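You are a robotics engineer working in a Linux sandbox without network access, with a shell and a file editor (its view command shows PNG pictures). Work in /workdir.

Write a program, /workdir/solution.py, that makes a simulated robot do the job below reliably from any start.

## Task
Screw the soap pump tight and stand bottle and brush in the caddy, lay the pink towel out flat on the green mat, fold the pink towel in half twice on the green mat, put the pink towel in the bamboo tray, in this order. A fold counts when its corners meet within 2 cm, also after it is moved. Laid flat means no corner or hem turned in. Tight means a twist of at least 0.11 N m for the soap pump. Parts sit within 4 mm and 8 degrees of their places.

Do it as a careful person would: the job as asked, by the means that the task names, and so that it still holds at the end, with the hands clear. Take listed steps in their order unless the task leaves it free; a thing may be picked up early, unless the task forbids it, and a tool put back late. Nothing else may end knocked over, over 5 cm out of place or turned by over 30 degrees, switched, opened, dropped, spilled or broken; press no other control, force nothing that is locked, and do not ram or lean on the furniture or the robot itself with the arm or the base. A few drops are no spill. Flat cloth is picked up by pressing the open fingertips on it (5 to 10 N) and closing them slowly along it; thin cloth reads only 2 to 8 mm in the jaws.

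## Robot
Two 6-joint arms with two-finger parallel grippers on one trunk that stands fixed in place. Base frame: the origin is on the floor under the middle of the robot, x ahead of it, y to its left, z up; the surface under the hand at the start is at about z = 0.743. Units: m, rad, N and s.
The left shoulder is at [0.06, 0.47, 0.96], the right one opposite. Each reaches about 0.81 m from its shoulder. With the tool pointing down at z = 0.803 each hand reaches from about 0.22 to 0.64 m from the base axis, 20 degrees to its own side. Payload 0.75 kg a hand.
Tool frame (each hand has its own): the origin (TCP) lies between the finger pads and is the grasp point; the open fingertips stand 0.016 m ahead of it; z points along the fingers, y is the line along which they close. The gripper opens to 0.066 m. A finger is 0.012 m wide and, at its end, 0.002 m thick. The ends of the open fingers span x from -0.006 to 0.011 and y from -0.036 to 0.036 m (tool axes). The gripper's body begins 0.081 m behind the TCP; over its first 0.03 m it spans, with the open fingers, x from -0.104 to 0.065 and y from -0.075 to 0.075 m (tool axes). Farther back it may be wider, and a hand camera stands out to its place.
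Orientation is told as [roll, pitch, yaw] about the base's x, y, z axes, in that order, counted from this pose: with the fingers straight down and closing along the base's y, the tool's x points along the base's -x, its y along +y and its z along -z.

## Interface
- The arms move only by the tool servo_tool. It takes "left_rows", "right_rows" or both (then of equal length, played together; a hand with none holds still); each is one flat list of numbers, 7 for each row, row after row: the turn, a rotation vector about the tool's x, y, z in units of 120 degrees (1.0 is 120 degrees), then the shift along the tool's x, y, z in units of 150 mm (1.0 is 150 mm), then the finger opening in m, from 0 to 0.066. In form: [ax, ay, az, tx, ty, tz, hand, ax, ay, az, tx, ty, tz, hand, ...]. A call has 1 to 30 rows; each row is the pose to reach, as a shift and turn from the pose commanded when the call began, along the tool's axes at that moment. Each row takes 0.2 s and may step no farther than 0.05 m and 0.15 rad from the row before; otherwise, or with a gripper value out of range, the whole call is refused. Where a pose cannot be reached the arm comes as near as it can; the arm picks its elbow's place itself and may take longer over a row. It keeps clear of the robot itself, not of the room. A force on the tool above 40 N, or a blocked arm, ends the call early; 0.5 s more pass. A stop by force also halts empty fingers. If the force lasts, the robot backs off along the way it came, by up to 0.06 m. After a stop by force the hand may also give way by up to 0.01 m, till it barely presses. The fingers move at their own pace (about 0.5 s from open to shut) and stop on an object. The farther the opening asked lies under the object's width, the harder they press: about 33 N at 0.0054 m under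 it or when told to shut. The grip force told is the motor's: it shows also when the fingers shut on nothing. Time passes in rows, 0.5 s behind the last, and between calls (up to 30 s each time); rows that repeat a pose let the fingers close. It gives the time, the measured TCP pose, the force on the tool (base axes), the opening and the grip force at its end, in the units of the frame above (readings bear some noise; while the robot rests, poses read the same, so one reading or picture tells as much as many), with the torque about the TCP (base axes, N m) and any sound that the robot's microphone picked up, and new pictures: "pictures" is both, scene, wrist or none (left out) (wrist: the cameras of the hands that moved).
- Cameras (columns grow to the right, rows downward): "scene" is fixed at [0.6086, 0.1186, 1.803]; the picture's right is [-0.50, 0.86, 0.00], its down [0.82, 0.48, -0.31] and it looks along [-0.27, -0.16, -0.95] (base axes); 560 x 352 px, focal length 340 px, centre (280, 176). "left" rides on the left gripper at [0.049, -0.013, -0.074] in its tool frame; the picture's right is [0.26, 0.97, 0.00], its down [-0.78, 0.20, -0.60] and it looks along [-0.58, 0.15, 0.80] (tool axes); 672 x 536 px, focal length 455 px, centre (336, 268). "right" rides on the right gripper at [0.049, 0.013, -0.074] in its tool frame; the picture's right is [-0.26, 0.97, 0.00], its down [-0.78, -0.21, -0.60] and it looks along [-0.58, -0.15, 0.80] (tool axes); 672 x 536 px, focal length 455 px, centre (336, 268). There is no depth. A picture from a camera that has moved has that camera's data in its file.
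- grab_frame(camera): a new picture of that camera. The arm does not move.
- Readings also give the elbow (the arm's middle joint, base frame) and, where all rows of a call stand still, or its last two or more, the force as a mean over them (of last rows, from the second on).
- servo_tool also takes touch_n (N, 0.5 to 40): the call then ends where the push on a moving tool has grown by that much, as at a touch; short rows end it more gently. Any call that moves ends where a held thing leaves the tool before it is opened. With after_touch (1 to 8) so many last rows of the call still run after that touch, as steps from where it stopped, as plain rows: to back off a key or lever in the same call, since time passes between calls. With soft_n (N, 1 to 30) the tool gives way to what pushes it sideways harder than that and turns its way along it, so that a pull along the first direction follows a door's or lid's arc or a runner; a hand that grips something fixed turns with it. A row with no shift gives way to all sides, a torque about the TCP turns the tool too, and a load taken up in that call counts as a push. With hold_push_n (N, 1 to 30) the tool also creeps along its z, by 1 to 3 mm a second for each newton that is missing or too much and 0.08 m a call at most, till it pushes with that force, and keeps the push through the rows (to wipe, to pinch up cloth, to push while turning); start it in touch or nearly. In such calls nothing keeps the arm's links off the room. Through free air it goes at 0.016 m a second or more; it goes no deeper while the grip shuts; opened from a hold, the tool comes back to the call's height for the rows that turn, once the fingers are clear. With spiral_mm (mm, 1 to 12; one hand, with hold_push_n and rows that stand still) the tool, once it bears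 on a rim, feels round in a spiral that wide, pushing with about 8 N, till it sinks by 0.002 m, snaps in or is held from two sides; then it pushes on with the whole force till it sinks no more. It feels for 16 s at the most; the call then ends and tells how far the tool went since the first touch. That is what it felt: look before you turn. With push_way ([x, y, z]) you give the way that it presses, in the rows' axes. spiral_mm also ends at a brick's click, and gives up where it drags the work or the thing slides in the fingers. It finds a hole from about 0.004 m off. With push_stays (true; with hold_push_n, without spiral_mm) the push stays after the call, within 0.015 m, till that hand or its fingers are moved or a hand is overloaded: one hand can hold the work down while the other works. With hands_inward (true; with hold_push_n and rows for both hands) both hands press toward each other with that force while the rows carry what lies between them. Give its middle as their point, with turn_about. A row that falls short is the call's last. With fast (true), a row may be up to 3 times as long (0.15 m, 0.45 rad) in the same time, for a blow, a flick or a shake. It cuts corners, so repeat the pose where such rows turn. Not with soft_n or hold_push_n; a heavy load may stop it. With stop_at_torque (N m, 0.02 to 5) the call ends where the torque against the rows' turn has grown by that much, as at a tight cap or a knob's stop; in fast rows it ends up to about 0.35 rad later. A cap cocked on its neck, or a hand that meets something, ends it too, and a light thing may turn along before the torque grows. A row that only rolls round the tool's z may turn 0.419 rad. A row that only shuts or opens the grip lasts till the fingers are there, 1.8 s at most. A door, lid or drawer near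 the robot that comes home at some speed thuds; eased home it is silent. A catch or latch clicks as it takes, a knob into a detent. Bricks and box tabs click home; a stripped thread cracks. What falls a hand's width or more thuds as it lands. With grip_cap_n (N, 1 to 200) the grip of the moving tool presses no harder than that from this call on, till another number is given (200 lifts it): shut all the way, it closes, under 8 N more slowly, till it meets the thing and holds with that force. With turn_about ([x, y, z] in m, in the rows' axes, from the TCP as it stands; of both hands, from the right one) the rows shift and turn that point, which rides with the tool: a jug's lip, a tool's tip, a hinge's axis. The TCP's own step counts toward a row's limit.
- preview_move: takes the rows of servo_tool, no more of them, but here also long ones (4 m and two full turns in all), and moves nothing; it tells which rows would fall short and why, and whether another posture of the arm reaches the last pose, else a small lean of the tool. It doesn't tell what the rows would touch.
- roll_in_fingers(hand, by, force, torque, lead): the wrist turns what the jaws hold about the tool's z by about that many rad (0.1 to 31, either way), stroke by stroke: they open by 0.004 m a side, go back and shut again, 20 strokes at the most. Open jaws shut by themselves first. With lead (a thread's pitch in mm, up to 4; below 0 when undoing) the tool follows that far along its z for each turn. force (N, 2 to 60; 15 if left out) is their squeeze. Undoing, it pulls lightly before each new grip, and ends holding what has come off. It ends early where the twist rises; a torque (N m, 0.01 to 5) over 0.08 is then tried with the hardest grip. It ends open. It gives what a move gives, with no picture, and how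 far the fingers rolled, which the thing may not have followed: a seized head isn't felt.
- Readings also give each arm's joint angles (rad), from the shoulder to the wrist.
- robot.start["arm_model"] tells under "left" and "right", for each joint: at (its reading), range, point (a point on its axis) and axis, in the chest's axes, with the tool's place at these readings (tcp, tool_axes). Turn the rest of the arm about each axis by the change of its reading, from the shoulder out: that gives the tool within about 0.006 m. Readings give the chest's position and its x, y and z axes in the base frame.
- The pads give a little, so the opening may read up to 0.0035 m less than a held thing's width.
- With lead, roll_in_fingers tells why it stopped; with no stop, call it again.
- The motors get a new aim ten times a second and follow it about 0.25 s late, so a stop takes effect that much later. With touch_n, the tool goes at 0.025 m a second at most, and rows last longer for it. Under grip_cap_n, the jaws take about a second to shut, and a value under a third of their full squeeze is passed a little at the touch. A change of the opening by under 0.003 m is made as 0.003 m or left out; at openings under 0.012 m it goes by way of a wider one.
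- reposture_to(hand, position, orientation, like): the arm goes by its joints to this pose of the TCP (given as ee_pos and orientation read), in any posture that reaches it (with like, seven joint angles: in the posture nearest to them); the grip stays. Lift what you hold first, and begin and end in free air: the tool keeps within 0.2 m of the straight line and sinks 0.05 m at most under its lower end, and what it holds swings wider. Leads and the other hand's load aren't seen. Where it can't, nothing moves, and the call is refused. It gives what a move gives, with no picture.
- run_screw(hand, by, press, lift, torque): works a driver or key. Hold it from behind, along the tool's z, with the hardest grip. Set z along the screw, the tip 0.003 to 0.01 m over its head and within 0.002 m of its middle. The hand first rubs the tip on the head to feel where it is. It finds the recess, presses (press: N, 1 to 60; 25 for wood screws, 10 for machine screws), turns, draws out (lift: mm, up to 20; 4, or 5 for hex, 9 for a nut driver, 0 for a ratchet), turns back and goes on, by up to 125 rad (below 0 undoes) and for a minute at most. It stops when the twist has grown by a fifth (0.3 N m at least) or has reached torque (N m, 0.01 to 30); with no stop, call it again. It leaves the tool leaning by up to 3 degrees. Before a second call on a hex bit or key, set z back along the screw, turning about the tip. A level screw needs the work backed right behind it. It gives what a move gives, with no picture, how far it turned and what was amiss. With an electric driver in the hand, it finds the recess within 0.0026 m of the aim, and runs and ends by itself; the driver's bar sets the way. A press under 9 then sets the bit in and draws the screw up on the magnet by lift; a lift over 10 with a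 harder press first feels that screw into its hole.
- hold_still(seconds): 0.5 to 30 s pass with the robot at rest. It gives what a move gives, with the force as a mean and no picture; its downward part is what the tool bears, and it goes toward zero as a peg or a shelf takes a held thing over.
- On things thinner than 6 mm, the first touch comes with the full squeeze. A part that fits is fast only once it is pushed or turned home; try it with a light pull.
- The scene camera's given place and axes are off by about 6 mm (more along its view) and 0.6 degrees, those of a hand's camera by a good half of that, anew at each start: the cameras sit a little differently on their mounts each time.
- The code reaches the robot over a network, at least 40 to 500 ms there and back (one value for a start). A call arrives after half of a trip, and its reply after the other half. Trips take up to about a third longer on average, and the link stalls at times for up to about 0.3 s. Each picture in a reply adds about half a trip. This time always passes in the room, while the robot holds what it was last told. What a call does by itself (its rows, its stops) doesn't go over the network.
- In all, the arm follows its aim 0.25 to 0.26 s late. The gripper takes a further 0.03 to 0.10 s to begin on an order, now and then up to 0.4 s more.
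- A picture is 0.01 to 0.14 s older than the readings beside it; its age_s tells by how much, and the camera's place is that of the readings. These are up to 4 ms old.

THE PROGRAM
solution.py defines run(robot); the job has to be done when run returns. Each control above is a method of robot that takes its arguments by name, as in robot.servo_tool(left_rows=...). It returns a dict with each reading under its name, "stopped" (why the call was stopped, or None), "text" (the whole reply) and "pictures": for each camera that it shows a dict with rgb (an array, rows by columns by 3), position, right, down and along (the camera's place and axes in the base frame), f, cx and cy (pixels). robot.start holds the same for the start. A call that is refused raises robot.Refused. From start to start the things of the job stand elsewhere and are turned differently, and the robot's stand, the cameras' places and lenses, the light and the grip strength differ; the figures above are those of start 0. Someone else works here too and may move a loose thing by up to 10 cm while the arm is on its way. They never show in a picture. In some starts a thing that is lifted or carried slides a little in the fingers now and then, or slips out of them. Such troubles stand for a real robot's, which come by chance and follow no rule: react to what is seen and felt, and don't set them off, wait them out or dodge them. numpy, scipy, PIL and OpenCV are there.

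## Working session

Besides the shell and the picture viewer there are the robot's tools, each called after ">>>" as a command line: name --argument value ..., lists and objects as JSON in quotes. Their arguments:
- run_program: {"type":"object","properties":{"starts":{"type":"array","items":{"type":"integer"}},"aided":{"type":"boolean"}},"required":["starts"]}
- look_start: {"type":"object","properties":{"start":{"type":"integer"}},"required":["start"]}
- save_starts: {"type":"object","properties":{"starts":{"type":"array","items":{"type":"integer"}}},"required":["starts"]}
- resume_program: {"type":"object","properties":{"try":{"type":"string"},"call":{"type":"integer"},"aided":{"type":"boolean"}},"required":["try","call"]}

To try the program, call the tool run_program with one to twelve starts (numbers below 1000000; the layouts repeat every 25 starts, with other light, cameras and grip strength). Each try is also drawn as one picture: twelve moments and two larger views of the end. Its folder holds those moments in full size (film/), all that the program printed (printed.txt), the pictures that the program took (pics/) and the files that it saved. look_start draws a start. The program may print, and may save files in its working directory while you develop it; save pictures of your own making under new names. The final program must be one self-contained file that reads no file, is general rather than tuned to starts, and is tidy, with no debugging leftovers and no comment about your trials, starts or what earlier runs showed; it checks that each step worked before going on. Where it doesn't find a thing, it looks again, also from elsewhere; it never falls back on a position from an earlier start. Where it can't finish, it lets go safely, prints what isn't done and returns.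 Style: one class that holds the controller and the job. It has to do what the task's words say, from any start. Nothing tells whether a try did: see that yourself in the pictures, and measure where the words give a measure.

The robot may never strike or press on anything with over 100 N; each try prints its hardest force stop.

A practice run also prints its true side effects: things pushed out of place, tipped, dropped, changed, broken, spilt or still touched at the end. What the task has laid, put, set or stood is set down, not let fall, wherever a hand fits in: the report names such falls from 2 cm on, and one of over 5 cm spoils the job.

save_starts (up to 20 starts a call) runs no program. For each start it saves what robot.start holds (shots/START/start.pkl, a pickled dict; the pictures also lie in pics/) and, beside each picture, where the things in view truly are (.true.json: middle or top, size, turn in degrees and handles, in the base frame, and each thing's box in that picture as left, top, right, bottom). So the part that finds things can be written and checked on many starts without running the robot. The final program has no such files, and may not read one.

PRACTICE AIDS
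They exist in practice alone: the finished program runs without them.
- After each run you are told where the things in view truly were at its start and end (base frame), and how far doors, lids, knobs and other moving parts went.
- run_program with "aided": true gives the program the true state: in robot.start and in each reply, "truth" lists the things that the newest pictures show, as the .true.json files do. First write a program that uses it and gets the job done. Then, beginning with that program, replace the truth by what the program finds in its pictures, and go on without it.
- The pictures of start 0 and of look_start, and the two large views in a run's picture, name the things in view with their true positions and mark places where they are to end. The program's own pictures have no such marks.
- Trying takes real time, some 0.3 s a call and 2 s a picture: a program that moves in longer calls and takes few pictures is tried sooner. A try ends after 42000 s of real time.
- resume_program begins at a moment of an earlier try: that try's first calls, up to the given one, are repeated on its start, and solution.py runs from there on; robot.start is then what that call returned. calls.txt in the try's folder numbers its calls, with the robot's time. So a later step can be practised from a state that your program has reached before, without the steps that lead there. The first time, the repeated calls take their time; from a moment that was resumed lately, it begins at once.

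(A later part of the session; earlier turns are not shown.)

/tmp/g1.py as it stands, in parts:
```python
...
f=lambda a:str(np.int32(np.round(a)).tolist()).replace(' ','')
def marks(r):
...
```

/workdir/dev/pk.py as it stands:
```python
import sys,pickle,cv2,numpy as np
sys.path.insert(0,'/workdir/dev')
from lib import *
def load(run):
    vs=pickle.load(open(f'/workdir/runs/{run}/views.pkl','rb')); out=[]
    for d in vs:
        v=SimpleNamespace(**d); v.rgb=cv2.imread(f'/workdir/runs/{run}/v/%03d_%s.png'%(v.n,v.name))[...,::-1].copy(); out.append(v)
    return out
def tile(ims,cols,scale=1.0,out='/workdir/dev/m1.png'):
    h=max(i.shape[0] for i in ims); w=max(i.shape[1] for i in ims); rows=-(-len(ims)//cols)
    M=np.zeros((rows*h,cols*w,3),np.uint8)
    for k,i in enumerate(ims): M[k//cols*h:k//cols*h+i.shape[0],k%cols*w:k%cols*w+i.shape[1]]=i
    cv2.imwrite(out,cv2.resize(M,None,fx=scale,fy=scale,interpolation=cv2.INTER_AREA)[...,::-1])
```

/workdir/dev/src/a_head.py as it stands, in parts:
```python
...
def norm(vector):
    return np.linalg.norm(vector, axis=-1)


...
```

```bash
cat > /tmp/h1.py <<'EOF'
import sys; sys.path.insert(0,'/tmp')
from g1 import *
rows=[]
for r in sorted(glob.glob('/workdir/runs/%s_*'%sys.argv[1])):
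    M=marks(r); order=None
    for i,m in enumerate(M):
        if m[0]=='order': order=ast.literal_eval(m[2])
        if m[0]=='flat':
            seq={}
            for x in M[i:]:
                if x[0] in('flat','shut','lifted','rough','check') and x[0] not in seq: seq[x[0]]=x
                if x[0] in('check','RETRY'): break
            if len(seq)<5: continue
            for h,t,b in (('left',2,3),('right',1,0)):
                g=lambda n:seq[n][2][order]; tip=lambda n:seq[n][3][h]
                v=np.r_[(g('shut')[b]-g('flat')[b])[:2],(g('rough')[b]-g('flat')[b])[:2],(g('check')[b]-g('flat')[b])[:2],(tip('shut')-g('flat')[t])[:2],g('lifted')[t]-tip('lifted'),(tip('rough')-g('flat')[b])[:2],g('rough')[t]-tip('rough'),(g('check')[t]-tip('rough'))[:2],g('check')[t,2]-743,(g('check')[t]-g('check')[b])[:2]]
                rows.append(np.r_[h=='left',v])
                print(r[-3:],h[0],'Bshut',f(v[:2]),'Brough',f(v[2:4]),'Bend',f(v[4:6]),'grip',f(v[6:8]),'T-tip lifted',f(v[8:11]),'tip-B0',f(v[11:13]),'T-tip rough',f(v[13:16]),'Tend-tip',f(v[16:19]),'gap',f(v[19:]),'w',seq['lifted'][4][h])
R=np.array(rows)
np.set_printoptions(precision=1,suppress=True,linewidth=200)
for k in (1,0): print(R[R[:,0]==k,1:].mean(0)); print(R[R[:,0]==k,1:].std(0))
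EOF
python3 /tmp/h1.py 024
```

```text
107 l Bshut [4,3] Brough [4,3] Bend [4,3] grip [-51,-21] T-tip lifted [6,17,-1] tip-B0 [64,-19] T-tip rough [6,17,0] Tend-tip [-36,18,19] gap [24,-4] w 8.8
107 r Bshut [7,-4] Brough [7,-4] Bend [7,-4] grip [-49,15] T-tip lifted [5,-6,14] tip-B0 [64,16] T-tip rough [5,-6,14] Tend-tip [-42,-8,13] gap [15,12] w 4.4
108 l Bshut [5,4] Brough [5,4] Bend [5,4] grip [-47,-20] T-tip lifted [6,16,2] tip-B0 [66,-18] T-tip rough [5,15,1] Tend-tip [-37,19,18] gap [24,-3] w 7.6
108 r Bshut [5,-3] Brough [5,-3] Bend [5,-3] grip [-48,22] T-tip lifted [3,-14,-2] tip-B0 [65,16] T-tip rough [4,-14,-2] Tend-tip [-41,-14,21] gap [19,6] w 6.3
109 l Bshut [9,0] Brough [9,0] Bend [9,0] grip [-54,-19] T-tip lifted [5,14,2] tip-B0 [61,-19] T-tip rough [5,15,4] Tend-tip [-40,15,14] gap [12,-4] w 3.8
109 r Bshut [10,0] Brough [10,0] Bend [10,0] grip [-48,19] T-tip lifted [3,-18,3] tip-B0 [65,18] T-tip rough [3,-17,3] Tend-tip [-45,-17,17] gap [10,1] w 3.8
110 l Bshut [5,0] Brough [5,0] Bend [5,0] grip [-51,-22] T-tip lifted [14,19,4] tip-B0 [64,-22] T-tip rough [14,20,2] Tend-tip [-40,25,12] gap [18,3] w 7.9
110 r Bshut [9,1] Brough [9,1] Bend [9,1] grip [-55,18] T-tip lifted [5,-15,3] tip-B0 [62,19] T-tip rough [6,-16,3] Tend-tip [-46,-13,19] gap [7,5] w 4.0
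111 l Bshut [3,0] Brough [3,0] Bend [3,-1] grip [-50,-22] T-tip lifted [4,21,-1] tip-B0 [62,-22] T-tip rough [5,22,-1] Tend-tip [-42,24,15] gap [17,4] w 3.8
111 r Bshut [9,0] Brough [9,0] Bend [9,0] grip [-47,16] T-tip lifted [2,-14,1] tip-B0 [61,18] T-tip rough [3,-14,0] Tend-tip [-49,-14,16] gap [3,4] w 4.0
112 l Bshut [7,-1] Brough [7,-1] Bend [7,-1] grip [-48,-25] T-tip lifted [4,21,3] tip-B0 [63,-29] T-tip rough [4,21,3] Tend-tip [-44,24,15] gap [12,-4] w 5.5
112 r Bshut [9,0] Brough [9,0] Bend [9,0] grip [-48,15] T-tip lifted [7,-15,7] tip-B0 [66,14] T-tip rough [7,-16,8] Tend-tip [-46,-14,12] gap [11,0] w 6.2
113 l Bshut [10,-1] Brough [10,-1] Bend [10,-1] grip [-48,-21] T-tip lifted [0,17,0] tip-B0 [68,-17] T-tip rough [0,16,1] Tend-tip [-46,15,19] gap [12,-1] w 6.2
113 r Bshut [8,0] Brough [8,0] Bend [8,-1] grip [-45,16] T-tip lifted [2,-17,2] tip-B0 [64,22] T-tip rough [2,-18,1] Tend-tip [-48,-22,17] gap [7,1] w 4.9
114 l Bshut [6,4] Brough [6,4] Bend [6,4] grip [-49,-17] T-tip lifted [3,12,1] tip-B0 [68,-15] T-tip rough [4,13,0] Tend-tip [-40,12,16] gap [22,-7] w 8.6
114 r Bshut [11,-4] Brough [11,-4] Bend [11,-4] grip [-44,26] T-tip lifted [3,-19,-1] tip-B0 [70,21] T-tip rough [3,-18,-1] Tend-tip [-44,-17,17] gap [15,8] w 6.7
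115 l Bshut [4,-1] Brough [4,-1] Bend [4,-1] grip [-50,-17] T-tip lifted [7,9,13] tip-B0 [60,-23] T-tip rough [6,10,14] Tend-tip [-50,15,9] gap [6,-7] w 8.6
115 r Bshut [9,0] Brough [9,0] Bend [9,0] grip [-44,23] T-tip lifted [6,-20,10] tip-B0 [67,20] T-tip rough [5,-20,10] Tend-tip [-47,-19,14] gap [11,1] w 6.1
115 l Bshut [11,5] Brough [11,5] Bend [11,5] grip [-48,-20] T-tip lifted [4,12,-1] tip-B0 [65,-22] T-tip rough [5,13,-2] Tend-tip [-33,16,23] gap [21,-11] w 7.4
115 r Bshut [1,-4] Brough [1,-4] Bend [1,-4] grip [-48,22] T-tip lifted [3,-17,0] tip-B0 [64,17] T-tip rough [4,-17,1] Tend-tip [-38,-16,20] gap [25,5] w 8.0
116 l Bshut [5,9] Brough [5,9] Bend [4,9] grip [-43,-18] T-tip lifted [2,13,3] tip-B0 [67,-17] T-tip rough [2,14,3] Tend-tip [-41,15,16] gap [22,-11] w 8.9
116 r Bshut [7,-6] Brough [7,-6] Bend [7,-6] grip [-43,19] T-tip lifted [-5,-16,-1] tip-B0 [78,16] T-tip rough [-4,-14,-1] Tend-tip [-46,-15,18] gap [25,7] w 6.0
117 l Bshut [9,-1] Brough [9,-1] Bend [9,-1] grip [-36,-24] T-tip lifted [-4,18,2] tip-B0 [73,-23] T-tip rough [-5,16,2] Tend-tip [-55,16,18] gap [9,-6] w 6.4
117 r Bshut [6,0] Brough [6,0] Bend [6,0] grip [-42,17] T-tip lifted [-1,-15,5] tip-B0 [69,15] T-tip rough [-1,-15,5] Tend-tip [-48,-17,17] gap [15,-2] w 4.0
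118 l Bshut [10,-1] Brough [10,-1] Bend [10,-1] grip [-56,-22] T-tip lifted [8,21,4] tip-B0 [55,-23] T-tip rough [7,23,5] Tend-tip [-38,21,22] gap [7,-1] w 5.4
118 r Bshut [9,0] Brough [9,0] Bend [9,0] grip [-50,19] T-tip lifted [5,-17,1] tip-B0 [61,22] T-tip rough [4,-17,2] Tend-tip [-43,-18,16] gap [9,4] w 4.8
[  6.8   1.5   6.8   1.5   6.7   1.5 -48.6 -20.6   4.5  16.2   2.4  64.3 -20.5   4.5  16.4   2.4 -41.7  18.   16.6  15.8  -4. ]
[2.6 3.1 2.6 3.1 2.7 3.1 4.8 2.4 4.1 3.7 3.6 4.3 3.5 4.1 3.7 3.7 5.8 4.1 3.7 6.2 4.4]
[  7.7  -1.5   7.7  -1.5   7.7  -1.6 -47.   19.1   3.  -15.7   3.3  65.9  18.1   3.1 -15.5   3.4 -45.  -15.8  16.7  13.2   4. ]
[2.5 2.2 2.5 2.2 2.5 2.2 3.2 3.2 3.1 3.3 4.5 4.3 2.5 2.8 3.4 4.6 3.  3.3 2.5 6.4 3.7]
```

```bash
cat > /tmp/h2.py <<'EOF'
import sys; sys.path.insert(0,'/tmp')
from g1 import *
for r in sorted(glob.glob('/workdir/runs/%s_*'%sys.argv[1])):
    M=marks(r); order=None
    for i,m in enumerate(M):
        if m[0]=='order': order=ast.literal_eval(m[2])
        if m[0]=='flat':
            seq={}
            for x in M[i:]:
                if x[0] in('flat','shut','lifted','rough','check') and x[0] not in seq: seq[x[0]]=x
                if x[0] in('check','RETRY'): break
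            if len(seq)<5: continue
            C=seq['flat'][2][order]; E=seq['check'][2][order]
            hist=[x[0] for x in M[:i] if x[0] in('sheet','flap','RETRY')]
            sh=[x for x in M[:i] if x[0]=='sheet'][-1]
            print(r[-3:],''.join(h[0] for h in hist),'z',f(C[:,2]-743),'w',f(np.linalg.norm(C[[1,2],:2]-C[[0,3],:2],axis=1)),'l near/far',f(np.linalg.norm(C[[3,2],:2]-C[[0,1],:2],axis=1)),'gap l,r',f((E[2]-E[3])[:2]),f((E[1]-E[0])[:2]),seq['lifted'][4],'x',f(C[:,0]),sh[2][20:70])
EOF
python3 /tmp/h2.py 024
```

```text
107 sfsss z [3,7,3,5] w [293,290] l near/far [427,438] gap l,r [24,-4] [15,12] {'left': 8.8, 'right': 4.4} x [248,541,542,252] [300.3 440.1] area 1.007 [1.69 1.66 1.68 1.71] [Tr
108 sfsss z [3,3,3,3] w [294,292] l near/far [425,438] gap l,r [24,-3] [19,6] {'left': 7.6, 'right': 6.3} x [252,546,547,255] 3.  438.4] area 1.003 [1.66 1.66 1.71 1.74] [True,
109 sfss z [3,3,4,3] w [294,295] l near/far [436,429] gap l,r [12,-4] [10,1] {'left': 3.8, 'right': 3.8} x [256,550,549,254] [302.1 439.3] area 1.008 [1.8  1.72 1.64 1.63] [Tr
110 sfss z [3,3,3,3] w [293,290] l near/far [437,425] gap l,r [18,3] [7,5] {'left': 7.9, 'right': 4.0} x [256,549,554,264] [301.1 438.2] area 0.998 [1.75 1.74 1.67 1.7 ] [Tr
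111 sfss z [3,3,3,3] w [292,293] l near/far [436,425] gap l,r [17,4] [3,4] {'left': 3.8, 'right': 4.0} x [254,546,549,256] [304.7 438.1] area 1.007 [1.73 1.72 1.6  1.64] [Tr
112 sfss z [3,7,3,3] w [293,293] l near/far [436,426] gap l,r [12,-4] [11,0] {'left': 5.5, 'right': 6.2} x [256,549,549,256] 9.  436.3] area 0.996 [1.76 1.74 1.59 1.65] [True,
113 sfsss z [3,3,3,4] w [293,294] l near/far [435,420] gap l,r [12,-1] [7,1] {'left': 6.2, 'right': 4.9} x [271,564,548,254] [301.8 437.7] area 0.997 [1.77 1.71 1.6  1.66] [Tr
114 sfsss z [3,3,3,3] w [293,295] l near/far [426,439] gap l,r [22,-7] [15,8] {'left': 8.6, 'right': 6.7} x [261,554,556,261] 1.  436.3] area 0.993 [1.64 1.66 1.73 1.74] [True,
115 sfss z [3,3,11,3] w [291,289] l near/far [436,427] gap l,r [6,-7] [11,1] {'left': 8.6, 'right': 6.1} x [255,546,546,257] [300.7 437.1] area 0.994 [1.77 1.72 1.58 1.65] [Tr
115 sfsssRsfss z [3,3,3,3] w [286,293] l near/far [426,436] gap l,r [21,-11] [25,5] {'left': 7.4, 'right': 8.0} x [255,541,545,252] [303.9 436.2] area 0.997 [1.67 1.68 1.74 1.76] [Tr
116 sfs z [3,3,4,21] w [294,290] l near/far [409,436] gap l,r [22,-11] [25,7] {'left': 8.9, 'right': 6.0} x [223,517,513,223] [300.1 437.6] area 0.981 [1.78 1.53 1.72 1.76] [Tr
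117 sfss z [3,3,3,3] w [292,288] l near/far [436,427] gap l,r [9,-6] [15,-2] {'left': 6.4, 'right': 4.0} x [251,543,541,253] [302.1 440. ] area 1.008 [1.79 1.74 1.66 1.68] [Tr
118 sfss z [5,3,3,3] w [293,296] l near/far [435,425] gap l,r [7,-1] [9,4] {'left': 5.4, 'right': 4.8} x [266,559,561,265] 5.  438.4] area 1.011 [1.75 1.77 1.64 1.65] [True,
```

```bash
cat > /tmp/h3.py <<'EOF'
import sys; sys.path.insert(0,'/tmp')
from g1 import *
for r in sorted(glob.glob('/workdir/runs/%s_*'%sys.argv[1])):
    M=marks(r); order=None
    for i,m in enumerate(M):
        if m[0]=='order': order=ast.literal_eval(m[2])
        if m[0]=='apex':
            pre={x[0]:x for x in M[:i] if x[0] in('check','shut','lifted')}
            seq={'apex':m}
            for x in M[i:]:
                if x[0] in('rough','check') and x[0] not in seq: seq[x[0]]=x
                if x[0] in('check','RETRY'): break
            if len(seq)<3: continue
            P=pre['check'][2][order]; tip=seq['rough'][3]['left']
            print(r[-3:],'before L2-L1',f(P[1]-P[0]),'L4-L3',f(P[3]-P[2]),'grip',f(pre['shut'][3]['left']-P[3]),'w',pre['lifted'][4]['left'],'L1 moved',f(seq['apex'][2][order][0]-P[0]),f(seq['check'][2][order][0]-seq['apex'][2][order][0]))
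            R=seq['rough'][2][order]; E=seq['check'][2][order]
            print('       tip-L1',f(tip-R[0]),'rough L3,L4-tip',f(R[2:]-tip),'end-tip',f(E[2:]-tip),'END',f(E-E[0]))
EOF
python3 /tmp/h3.py 024
```

```text
107 before L2-L1 [6,-7,14] L4-L3 [-12,-4,-13] grip [55,-40,6] w 7.8 L1 moved [-10,124,0] [-1,1,0]
       tip-L1 [51,56,27] rough L3,L4-tip [[-37,32,13],[-52,41,15]] end-tip [[-42,-61,-12],[-71,-23,9]] END [[0,0,0],[21,-6,8],[9,-5,15],[-20,33,36]]
108 before L2-L1 [26,-16,4] L4-L3 [-12,6,-4] grip [38,-50,-2] w 8.6 L1 moved [8,147,2] [0,0,0]
       tip-L1 [54,62,22] rough L3,L4-tip [[-25,6,31],[-46,7,22]] end-tip [[-11,-63,-6],[-43,-39,-19]] END [[0,0,0],[30,-4,3],[43,-1,16],[11,23,3]]
109 before L2-L1 [27,-8,28] L4-L3 [38,7,3] grip [10,-52,12] w 14.1 L1 moved [15,185,1] [2,0,-1]
       tip-L1 [55,62,34] rough L3,L4-tip [[-43,27,-1],[-1,18,-9]] end-tip [[-5,-93,-3],[33,-66,3]] END [[0,0,0],[22,-11,31],[50,-31,31],[88,-4,37]]
110 before L2-L1 [2,-2,30] L4-L3 [14,-21,-3] grip [24,-49,-6] w 8.6 L1 moved [14,186,1] [0,0,0]
       tip-L1 [51,60,26] rough L3,L4-tip [[-21,34,28],[-10,82,16]] end-tip [[-31,18,33],[-7,76,11]] END [[0,0,0],[4,13,27],[20,78,59],[44,136,37]]
111 before L2-L1 [8,17,9] L4-L3 [-3,-2,-34] grip [49,-33,11] w 8.2 L1 moved [10,200,0] [0,-3,0]
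       tip-L1 [53,61,28] rough L3,L4-tip [[-25,2,38],[-44,46,5]] end-tip [[-38,-66,-15],[-65,-35,-28]] END [[0,0,0],[3,14,6],[15,-2,13],[-12,29,0]]
112 before L2-L1 [7,6,9] L4-L3 [0,6,-37] grip [44,-61,8] w 8.3 L1 moved [8,182,0] [0,0,0]
       tip-L1 [53,59,27] rough L3,L4-tip [[-51,25,13],[-76,36,-1]] end-tip [[-60,-54,-16],[-88,-27,-26]] END [[0,0,0],[8,6,6],[-7,5,11],[-35,32,1]]
114 before L2-L1 [-17,-1,5] L4-L3 [20,8,-6] grip [35,-46,-10] w 8.0 L1 moved [9,125,-8] [0,0,-3]
       tip-L1 [18,65,25] rough L3,L4-tip [[-35,-2,51],[-8,66,20]] end-tip [[-41,-71,0],[42,-7,-1]] END [[0,0,0],[-12,0,16],[-23,-6,28],[60,58,27]]
115 before L2-L1 [-61,-5,10] L4-L3 [5,10,-27] grip [54,-48,6] w 6.7 L1 moved [-18,183,0] [0,0,0]
       tip-L1 [-11,54,28] rough L3,L4-tip [[-33,22,27],[-52,30,32]] end-tip [[-42,-57,5],[-67,-25,26]] END [[0,0,0],[-67,-3,9],[-53,-3,33],[-78,29,54]]
116 before L2-L1 [-16,-1,0] L4-L3 [27,9,-4] grip [24,-53,-11] w 6.1 L1 moved [18,127,-19] [0,0,0]
       tip-L1 [49,63,26] rough L3,L4-tip [[-43,8,32],[114,188,-26]] end-tip [[-36,-40,13],[114,188,-26]] END [[0,0,0],[-5,48,17],[13,23,39],[163,251,0]]
118 before L2-L1 [10,5,15] L4-L3 [-6,-5,-15] grip [49,-47,8] w 8.8 L1 moved [-19,140,2] [0,0,-1]
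       tip-L1 [48,60,23] rough L3,L4-tip [[-33,19,6],[-39,21,-5]] end-tip [[-13,-77,-14],[-34,-54,-8]] END [[0,0,0],[10,8,6],[35,-17,10],[14,6,16]]
```

```bash
cd /tmp; cat f3.py | head -40; python3 f3.py 023 | head -70; python3 f4.py 023 | head -60
```

```text
import re,glob,sys,numpy as np,ast
f=lambda a:str(np.int32(np.round(a)).tolist()).replace(' ','')
def T(m): return (np.array(ast.literal_eval(m[m.index('[['):m.index(']]')+2])),np.array(ast.literal_eval(m[m.index('tips ')+5:m.rindex(']]')+2])),m[m.rindex('['):])
for r in sorted(glob.glob('/workdir/runs/%s_*'%sys.argv[1])):
    L=open(r+'/log.txt').read().split('\n')
    for i,l in enumerate(L):
        if '] FOLD2' in l:
            k=max(n for n in range(i) if re.search(r'\] (DRAGGED|FOLD1)',L[n]))
            seq=[T(m) for m in L[k-2:i] if 'TOWEL' in m]; C0=seq[0][0]; o=np.argsort(C0[:,1]); R=o[:2][np.argsort(C0[o[:2],2])]; Lf=o[2:][np.argsort(-C0[o[2:],2])]; o=np.r_[R,Lf]
            base=[m for m in L[k:i] if '] base' in m][0]; b=np.array(base.split('[')[2].split(']')[0].split(),float)
            cor=[m for m in L[k:i] if '] corner' in m][0]; c=np.array(cor.split('[')[2].split(']')[0].split(),float)
            print(r.split('start')[1],'seeL',f(c[:2]-C0[o[2:],:2]),'seeR',f(b[:2]-seq[2][0][o[:2],:2]),'basemove',f(seq[-1][0][o[:2],:2]-seq[2][0][o[:2],:2]),seq[1][2],' '.join(m.split('] ')[1][:14] for m in L[k:i] if '] press' in m))
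            print('    L3,L4-tip grip',f(seq[1][0][o[2:]]-seq[1][1][0]),'placed',f(seq[3][0][o[2:]]-seq[3][1][0]),'end',f(seq[-1][0][o[2:]]-seq[3][1][0]),'tipz',seq[3][1][0][2]-743,'final',f(seq[-1][0][o[1:]]-seq[-1][0][o[0]]))
101 seeL [[-4,11],[-4,2]] seeR [[-1,-1],[-4,-3]] basemove [[0,-1],[-3,0]] [4.3, 65.9] press [1.3
    L3,L4-tip grip [[-40,14,16],[-36,20,8]] placed [[-45,-7,14],[-40,2,12]] end [[-46,-34,-9],[-43,-21,-2]] tipz 28 final [[0,3,12],[5,14,14],[8,27,21]]
102 seeL [[3,16],[0,3]] seeR [[3,-4],[2,-2]] basemove [[0,0],[0,-1]] [4.0, 65.8] press [1.2
    L3,L4-tip grip [[-57,15,3],[-46,22,4]] placed [[-60,-18,10],[-49,1,19]] end [[-63,-31,-13],[-60,-18,-3]] tipz 26 final [[1,-3,6],[-5,12,10],[-2,25,20]]
103 seeL [[-4,10],[-6,6]] seeR [[-22,-2],[-6,-2]] basemove [[0,0],[0,0]] [6.7, 65.9] press [0.8
    L3,L4-tip grip [[-53,10,25],[-36,28,-5]] placed [[-56,-9,23],[-39,27,0]] end [[-54,-46,-17],[-50,-39,-8]] tipz 28 final [[-17,0,3],[-22,-3,8],[-18,4,17]]
104 seeL [[1,8],[2,-2]] seeR [[0,-13],[-5,-9]] basemove [[0,0],[1,0]] [6.2, 66.0] press [1.3
    L3,L4-tip grip [[-52,20,22],[-36,39,1]] placed [[-51,-4,23],[-42,32,2]] end [[-54,-38,-13],[-53,-33,-4]] tipz 27 final [[6,-4,5],[1,-7,11],[2,-2,20]]
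105 seeL [[-8,9],[-8,6]] seeR [[-23,-2],[-8,-4]] basemove [[0,0],[0,-1]] [5.8, 66.0] press [2.1
    L3,L4-tip grip [[-49,11,5],[-42,23,-7]] placed [[-53,-11,3],[-49,-3,1]] end [[-54,-21,-15],[-50,-10,-6]] tipz 28 final [[-15,1,8],[-23,24,10],[-19,35,19]]
106 seeL [[3,13],[3,3]] seeR [[3,-8],[-6,-4]] basemove [[0,-1],[-2,0]] [7.3, 66.0] press [0.6
    L3,L4-tip grip [[-43,-18,34],[-49,9,23]] placed [[-61,-18,5],[-47,-7,18]] end [[-60,-27,-15],[-56,-20,-7]] tipz 27 final [[7,-3,7],[-4,11,9],[0,18,17]]
108 seeL [[-5,10],[-7,2]] seeR [[-4,-3],[-4,-3]] basemove [[0,0],[-3,-1]] [7.9, 65.5] press [0.7
    L3,L4-tip grip [[-46,9,30],[-28,37,-1]] placed [[-44,-1,32],[-37,27,1]] end [[-48,-52,-11],[-46,-46,1]] tipz 27 final [[-3,-1,7],[3,-10,13],[5,-4,25]]
109 seeL [[-7,2],[-36,-2]] seeR [[-12,-10],[-6,-2]] basemove [[0,0],[-2,0]] [6.8, 65.7] press [1.
    L3,L4-tip grip [[-51,11,28],[-12,9,-2]] placed [[-52,-2,27],[-13,7,1]] end [[-53,-38,-9],[-22,-34,2]] tipz 27 final [[-7,-8,9],[-7,-5,15],[24,-1,26]]
110 seeL [[-5,15],[-4,5]] seeR [[-9,-5],[-6,-2]] basemove [[0,0],[0,0]] [7.6, 65.9] press [0.
    L3,L4-tip grip [[-42,30,15],[-9,41,-11]] placed [[-52,-4,27],[-37,30,-1]] end [[-53,-41,-13],[-53,-37,-6]] tipz 27 final [[-3,-3,6],[-7,-2,11],[-7,2,18]]
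111 seeL [[1,15],[-11,0]] seeR [[-5,-10],[-8,-6]] basemove [[0,-2],[0,-2]] [6.3, 65.7] press [4.3
    L3,L4-tip grip [[-54,9,24],[-26,30,-10]] placed [[-43,-8,33],[-31,24,6]] end [[-53,-49,-14],[-43,-36,3]] tipz 27 final [[3,-5,6],[-5,-8,10],[5,5,27]]Traceback (most recent call last):
  File "/tmp/f4.py", line 10, in <module>
    if n>int(sys.argv[2]): continue
             ~~~~~~~~^^^
IndexError: list index out of range
```

```bash
cd /tmp; sed -n '/def fold_across/,$p' src_023/p_towel.py; cat v.py b.py
```

```text
    def fold_across(self, sheet):
        """Carries the left end of the doubled towel over onto its right end."""
        across, along = sheet.axes[:, 0], sheet.axes[:, 1]
        span, roll, height = 0.054, 0.25, 0.009
        corner = corner_near(self.close_map("left", sheet.corners[-1, 1] + 0.05 * across, 2, 0.3), sheet.corners[-1, 1], [-across, along])
        grips = {"left": self.edge_grip("left", corner + 0.055 * across, along, span, roll, height, firm=0.7)}
        self.say("corner", mm(corner))
        self.come_over(grips)
        if not self.pinch(grips):
            raise Failure("the towel could not be picked up")
        self.tw(); self.look("left")
        axes = self.unleaned("left")
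        apex = np.array([self.fingertip("left")[0], 0.235, MAT_Z + 0.22])
        self.carry_cloth({"left": [at_height(self.fingertip("left"), MAT_Z + 0.14), apex, apex - 0.06 * along - 0.02 * UP]}, {"left": [axes] * 3}, 0.025)
        self.tw()
        cloth = cloth_map([self.look("scene")], MAT_Z + LAYER)[0] & (GRID[..., 1] < 0.06)
        base, bite = sheet_of(cloth), (corner - grips["left"].middles[-1]) @ along
        across, along = base.axes[:, 0], base.axes[:, 1]
        corner = corner_near(cloth, base.corners[-1, -1], [-across, -along])
        self.say("base", mm(corner), mm(base.size), along)
        end = at_height(corner + 0.055 * across + (bite - 0.001) * along, MAT_Z + 0.028)
        self.place_hands({"left": [end + 0.03 * along + 0.025 * UP, end]}, {"left": [base.axes @ sheet.axes.T @ axes] * 2},
                         {"left": -along}, 0.027)

    def move_stack(self, sheet, middle, way):
        """Takes the folded towel by its open end, and lays it round a point with that end facing one way."""
        across, outward = sheet.axes[:, 0], -sheet.axes[:, 1]
        span, roll, height, firm, over = self.option("stack", (0.066, 0.4, 0.014, 0.5, 0.015), (0.066, 0.4, 0.014, 0.5, 0.0), (0.066, 0.5, 0.016, 0.35, 0.01))
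        corner = corner_near(self.close_map("right", sheet.corners[-1, -1] + 0.05 * across, 3, 0.3), sheet.corners[-1, -1], [-across, outward])
        grip = self.edge_grip("right", corner + 0.06 * across + 0.002 * outward, outward, span, roll, height, firm=firm)
        self.say("corner", mm(corner), mm(grip.middles[-1]))
        self.come_over({"right": grip})
        if not self.pinch({"right": grip}):
            raise Failure("the towel could not be picked up")
        self.tw(); self.look("right")
        swing = about_z(heading(way) - heading(outward))
        here, axes = grip.middles[-1], swing @ grip.axes
        end = at_height(middle + swing @ (here - sheet.middle) - 0.002 * way, middle[2] + 0.026)
        self.carry_cloth({"right": [at_height(here - back * outward, MAT_Z + rise) for back, rise in ((0.12, 0.15), (0.15, 0.24))]},
                         {"right": [grip.axes] * 2}, 0.025)
        self.tw()
        self.carry_cloth({"right": [at_height(end - 0.18 * way, MAT_Z + 0.24)]}, {"right": [axes]}, 0.025)
        self.tw()
        self.place_hands({"right": [at_height(end - 0.175 * way, MAT_Z + 0.185), end - 0.035 * way + 0.035 * UP,
                                    end + over * way + 0.026 * UP, end]}, {"right": [axes] * 4}, {"right": way}, 0.025)

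    def stow(self, sheet):
        if not (self.notice(self.look("scene"), TRAY)
                or self.notice(self.watch("right", self.on_mat(0, -0.39), 0.45, 0.1, 0.0), TRAY)):
            raise Failure("the tray was not found")
        floor, frame = self.things[TRAY.name]
        self.move_stack(sheet, floor + 0.006 * UP, frame[:, 0] * np.sign(frame[0, 0]))
import sys,re,glob; sys.path.insert(0,"/workdir/dev")
from pk import *
# v.py RUN pattern offset camera(hand|scene) cols scale crop  : first picture after each log line that matches
pat,off,cam,cols,sc=sys.argv[2],int(sys.argv[3]),sys.argv[4],int(sys.argv[5]),float(sys.argv[6]); crop=int(sys.argv[7]) if len(sys.argv)>7 else 0; k0=int(sys.argv[8]) if len(sys.argv)>8 else 0; ims=[]
for r in sorted(glob.glob('/workdir/runs/%s_*'%sys.argv[1])):
    run=r.split('/')[-1]; ts=[float(m[1]) for m in re.finditer(r'\[ *([\d.]+)\] '+pat,open(r+'/log.txt').read())]
    if not ts: continue
    vs=[SimpleNamespace(**d) for d in pickle.load(open(r+'/views.pkl','rb')) if (d['name']=='scene')==(cam=='scene')]
    for t in ts:
        i=[i for i,v in enumerate(vs) if v.t>t+.06]
        if not i or i[0]+off>=len(vs): continue
        v=vs[i[0]+off]; im=cv2.imread(r+'/v/%03d_%s.png'%(v.n,v.name))[...,::-1].copy(); im=np.clip(im*(200/v.white),0,255).astype(np.uint8)
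        T=[x for x in (v.truth or []) if x['name']=='pink towel']; P=np.array([[336,268]])
        if T:
            C=np.array(T[0]['own_corners']); P=project(v,C[np.argsort(C[:,2])])
            for p,c in zip(P,[(0,0,255),(0,200,200),(255,255,0),(255,255,255)]): cv2.circle(im,tuple(np.int32(p)),2,c,-1)
        if crop:
            c=P[np.argsort(norm(P-[336,268]))[:2]].mean(0); im=cv2.getRectSubPix(im,(crop,crop),tuple(map(float,c)))
        cv2.putText(im,f'{run[9:]} t{v.t:.0f} n{v.n}',(5,20),0,.6,(255,255,0),2); ims.append(im)
print(len(ims)); tile(ims[k0:k0+20],cols,sc)
import sys; sys.path.insert(0,"/workdir/dev")
from pk import *
run=sys.argv[1]; ns=[int(a) for a in sys.argv[2].split(',')]; cols=int(sys.argv[3]) if len(sys.argv)>3 else 3; sc=float(sys.argv[4]) if len(sys.argv)>4 else .8
vs=load(run); ims=[]
for n in ns:
    v=vs[n]; im=v.rgb.copy()
    if v.name=='scene':
        c=project(v,np.array([.39,-.08,.78])); x,y=int(c[0]),int(c[1]); im=cv2.resize(im[max(y-107,0):y+107,max(x-134,0):x+134],None,fx=2.5,fy=2.5,interpolation=cv2.INTER_CUBIC)
    cv2.putText(im,f'{run} t{v.t:.0f} {v.name} n{v.n}',(5,20),0,.7,(255,255,0),2); ims.append(im)
tile(ims,cols,sc)
```

```bash
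cd /tmp; sed -n '/def release_cloth/,/def on_mat/p;/def place_hands/,/def fold_long/p;/def edge_grip/,/def holds_cloth/p' src_023/p_towel.py; cat /workdir/dev/mock.py /workdir/dev/ed.py; grep -h "MOVED\|TRAY\|FOLD2\|stack (" /workdir/runs/024_*/log.txt | cut -c1-150
```

```text
    def edge_grip(self, hand, edge, outward, span=0.054, roll=0.1, height=0.005, freedom=0.0, firm=1.0):
        """A grip in which one finger holds the cloth down to a height while the other sweeps its edge up against it."""
        edge = at_height(edge, MAT_Z)
        axes = self.pinch_axes(hand, edge - 0.035 * outward, heading(outward), freedom, roll)
        across = axes[:, 1] * np.sign(axes[:, 1] @ outward)
        inner = at_height(edge + 0.006 * unit(at_height(across, 0)) - span * across, MAT_Z + 0.005 * abs(axes[2, 0]))
        middles = [inner + opening / 2 * across + max(height, -opening * across[2]) * UP for opening in np.linspace(span, 0, 11)]
        return SimpleNamespace(middles=np.array(middles), axes=axes, span=span, lift=0.03 * (UP - outward), firm=firm)

    def holds_cloth(self, hand):
    def release_cloth(self, ways, opening, stroke=0.0):
        """Opens the hands so that the finger on one side moves away and the other follows by a stroke, and lifts them."""
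        across = {hand: at_height(self.goal(hand)[1][:, 1], 0) for hand in ways}
        shifts = np.linspace(0, opening / 2 + stroke, 6)[1:, None]
        self.slide_fingers({hand: self.fingertip(hand) + shifts * np.sign(across[hand] @ way) * across[hand]
                            for hand, way in ways.items()}, opening)
        self.rise(*ways)

    def watch(self, hand, target, distance, slant=0.4, bearing=None):
        """A picture of a target from a hand's camera, taken as steeply as the arm allows."""
        camera = self.arm[hand].camera
        bearing = self.outward(hand, target) if bearing is None else bearing
        for slant in np.arange(slant, 1.7, 0.05):
            ahead, axes = tool_axes(bearing, slant)[:, 2], tool_axes(bearing, slant - 0.62)
            axes = turn(turn_between(axes @ camera.axes[:, 2], ahead)) @ axes
            position = target - distance * ahead - axes @ camera.position
            if self.within_reach(hand, position, axes):
                break
        self.travel(hand, position, axes, OPEN)
        return self.look(hand)

    def on_mat(self, x, y, z=0.0):
    def place_hands(self, paths, axes, ways, stroke):
        """Carries held cloth through lists of points, stops exactly at the last, and lets go."""
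        self.carry_cloth(paths, axes, 0.02)
        self.follow({hand: [self.arm[hand].goal] for hand in paths})
        self.say("placed", [mm(self.pose(h)[0] - self.goal(h)[0]).tolist() for h in paths]); self.tw()
        self.release_cloth(ways, max(map(self.width, ways)) + 0.03, stroke)

    def fold_long(self, sheet):
"""kinematic dry run: perfect arms, no pictures"""
import sys,pickle; sys.path.insert(0,'/workdir/dev')
import lib; from lib import *
np.set_printoptions(precision=3,suppress=True,linewidth=170)
lib.mm=mm=lambda v: np.round(np.asarray(v)*1000,1)
class Mock(Job):
    def __init__(s,mat=(.38,-.005,0)):
        super().__init__(SimpleNamespace(start=pickle.load(open('/workdir/shots/0/start.pkl','rb')))); s.mat=np.array(mat); s.t=0; s.variant=0; s.loud=True
        for h in HANDS: s.arm[h].goal=PARK_POSTURE.copy(); s.arm[h].sure=True
        s.trail={h:[] for h in HANDS}
    def say(s,*a):
        if s.loud: print('[%.1f]'%s.t,*a)
    def tw(s): return {'own_corners':[s.on_mat(x,y-.02) for x in(-.14,.14) for y in (-.215,.215)]}
    def state(s,n): pass
    def mark(s,n): pass
    def joints(s,h): return s.arm[h].goal
    def pose(s,h): p,R=s.goal(h); return p+.005*UP,R
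    def read_joints(s,h): return s.arm[h].goal
    def width(s,h): return max(s.arm[h].opening,.003)
    def play(s,tracks,**o): s.t+=.2*len(next(iter(tracks.values())))+.7
    def follow(s,paths,openings=None,free=True,**o):
        n=max(map(len,paths.values())); s.t+=.2*n+.7
        for h,p in paths.items():
            p=np.array([s.arm[h].goal]+list(p)); s.trail[h]+=list(p); s.arm[h].goal=p[-1]
            if openings and h in openings: s.arm[h].opening=float(np.ravel(openings[h])[-1])
            P,R=s.goal(h); s.say(h,len(p)-1,'tip',mm(P+R@FINGERTIP),'lean %.0f'%np.degrees(np.arccos(-R[2,2])),'q',p[-1],'maxstep %.2f'%np.abs(np.diff(p,axis=0)).max())
    def look(s,name):
        s.t+=.4
        v=s.hand_view(name,s.joints(name)) if name!='scene' else SimpleNamespace(name=name)
        v.n=0; return v
def sub(f,*pairs):
    s=open(f).read()
    for a,b in pairs:
        assert a in s,(f,a)
        s=s.replace(a,b)
    open(f,'w').write(s)
def between(f,a,b,new):
    s=open(f).read(); i=s.index(a); k=s.index(b,i+1) if b else len(s)
    open(f,'w').write(s[:i]+new+s[k:])
[487.1] FOLD2 84.4 [[0, 0, 0], [10, -22, -1], [44, -72, -1], [-6, -34, 0]]
[471.6] FOLD2 82.4 [[0, 0, 0], [-1, 70, -1], [18, 26, 36], [-8, 82, 63]]
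[351.1] FOLD2 37.0 [[0, 0, 0], [18, -10, 15], [37, -1, 24], [3, 4, 43]]
[351.1] stack (0.6, 0) (0.4, 0.018, 0.6, 0.035, 0.5)
[383.8] MOVED 59.2 [[0, 0, 0], [28, -11, 15], [59, -5, 16], [10, 3, 29]]
[409.5] FOLD2 55.2 [[0, 0, 0], [-11, -1, -1], [-8, -10, -2], [-51, -21, 0]]
[443.8] FOLD2 57.9 [[0, 0, 0], [32, -3, 17], [15, -2, 21], [-25, 7, 4]]
[346.6] FOLD2 94.0 [[0, 0, 0], [-67, 66, 19], [-25, 55, 9], [-37, 14, 43]]
[419.7] FOLD2 38.9 [[0, 0, 0], [10, -12, 18], [28, -27, 12], [6, -13, 40]]
[419.7] stack (0.6, 0) (0.55, 0.018, 0.6, 0.028, 0.5)
[458.4] MOVED 38.6 [[0, 0, 0], [-5, -7, 9], [24, 1, 0], [-9, -19, 34]]
[458.4] stack (0.6, 0) (0.45, 0.014, 0.6, 0.022, 1.0)
[494.7] MOVED 45.5 [[0, 0, 0], [-2, 6, 15], [33, 15, 8], [-10, 0, 49]]
[494.7] stack (0.6, 0) (0.4, 0.014, 0.6, 0.028, 1.0)
[531.0] MOVED 50.8 [[0, 0, 0], [2, -1, 15], [38, 8, 10], [-12, -1, 48]]
[531.0] stack (0.6, 0) (0.4, 0.018, 0.6, 0.035, 0.5)
```

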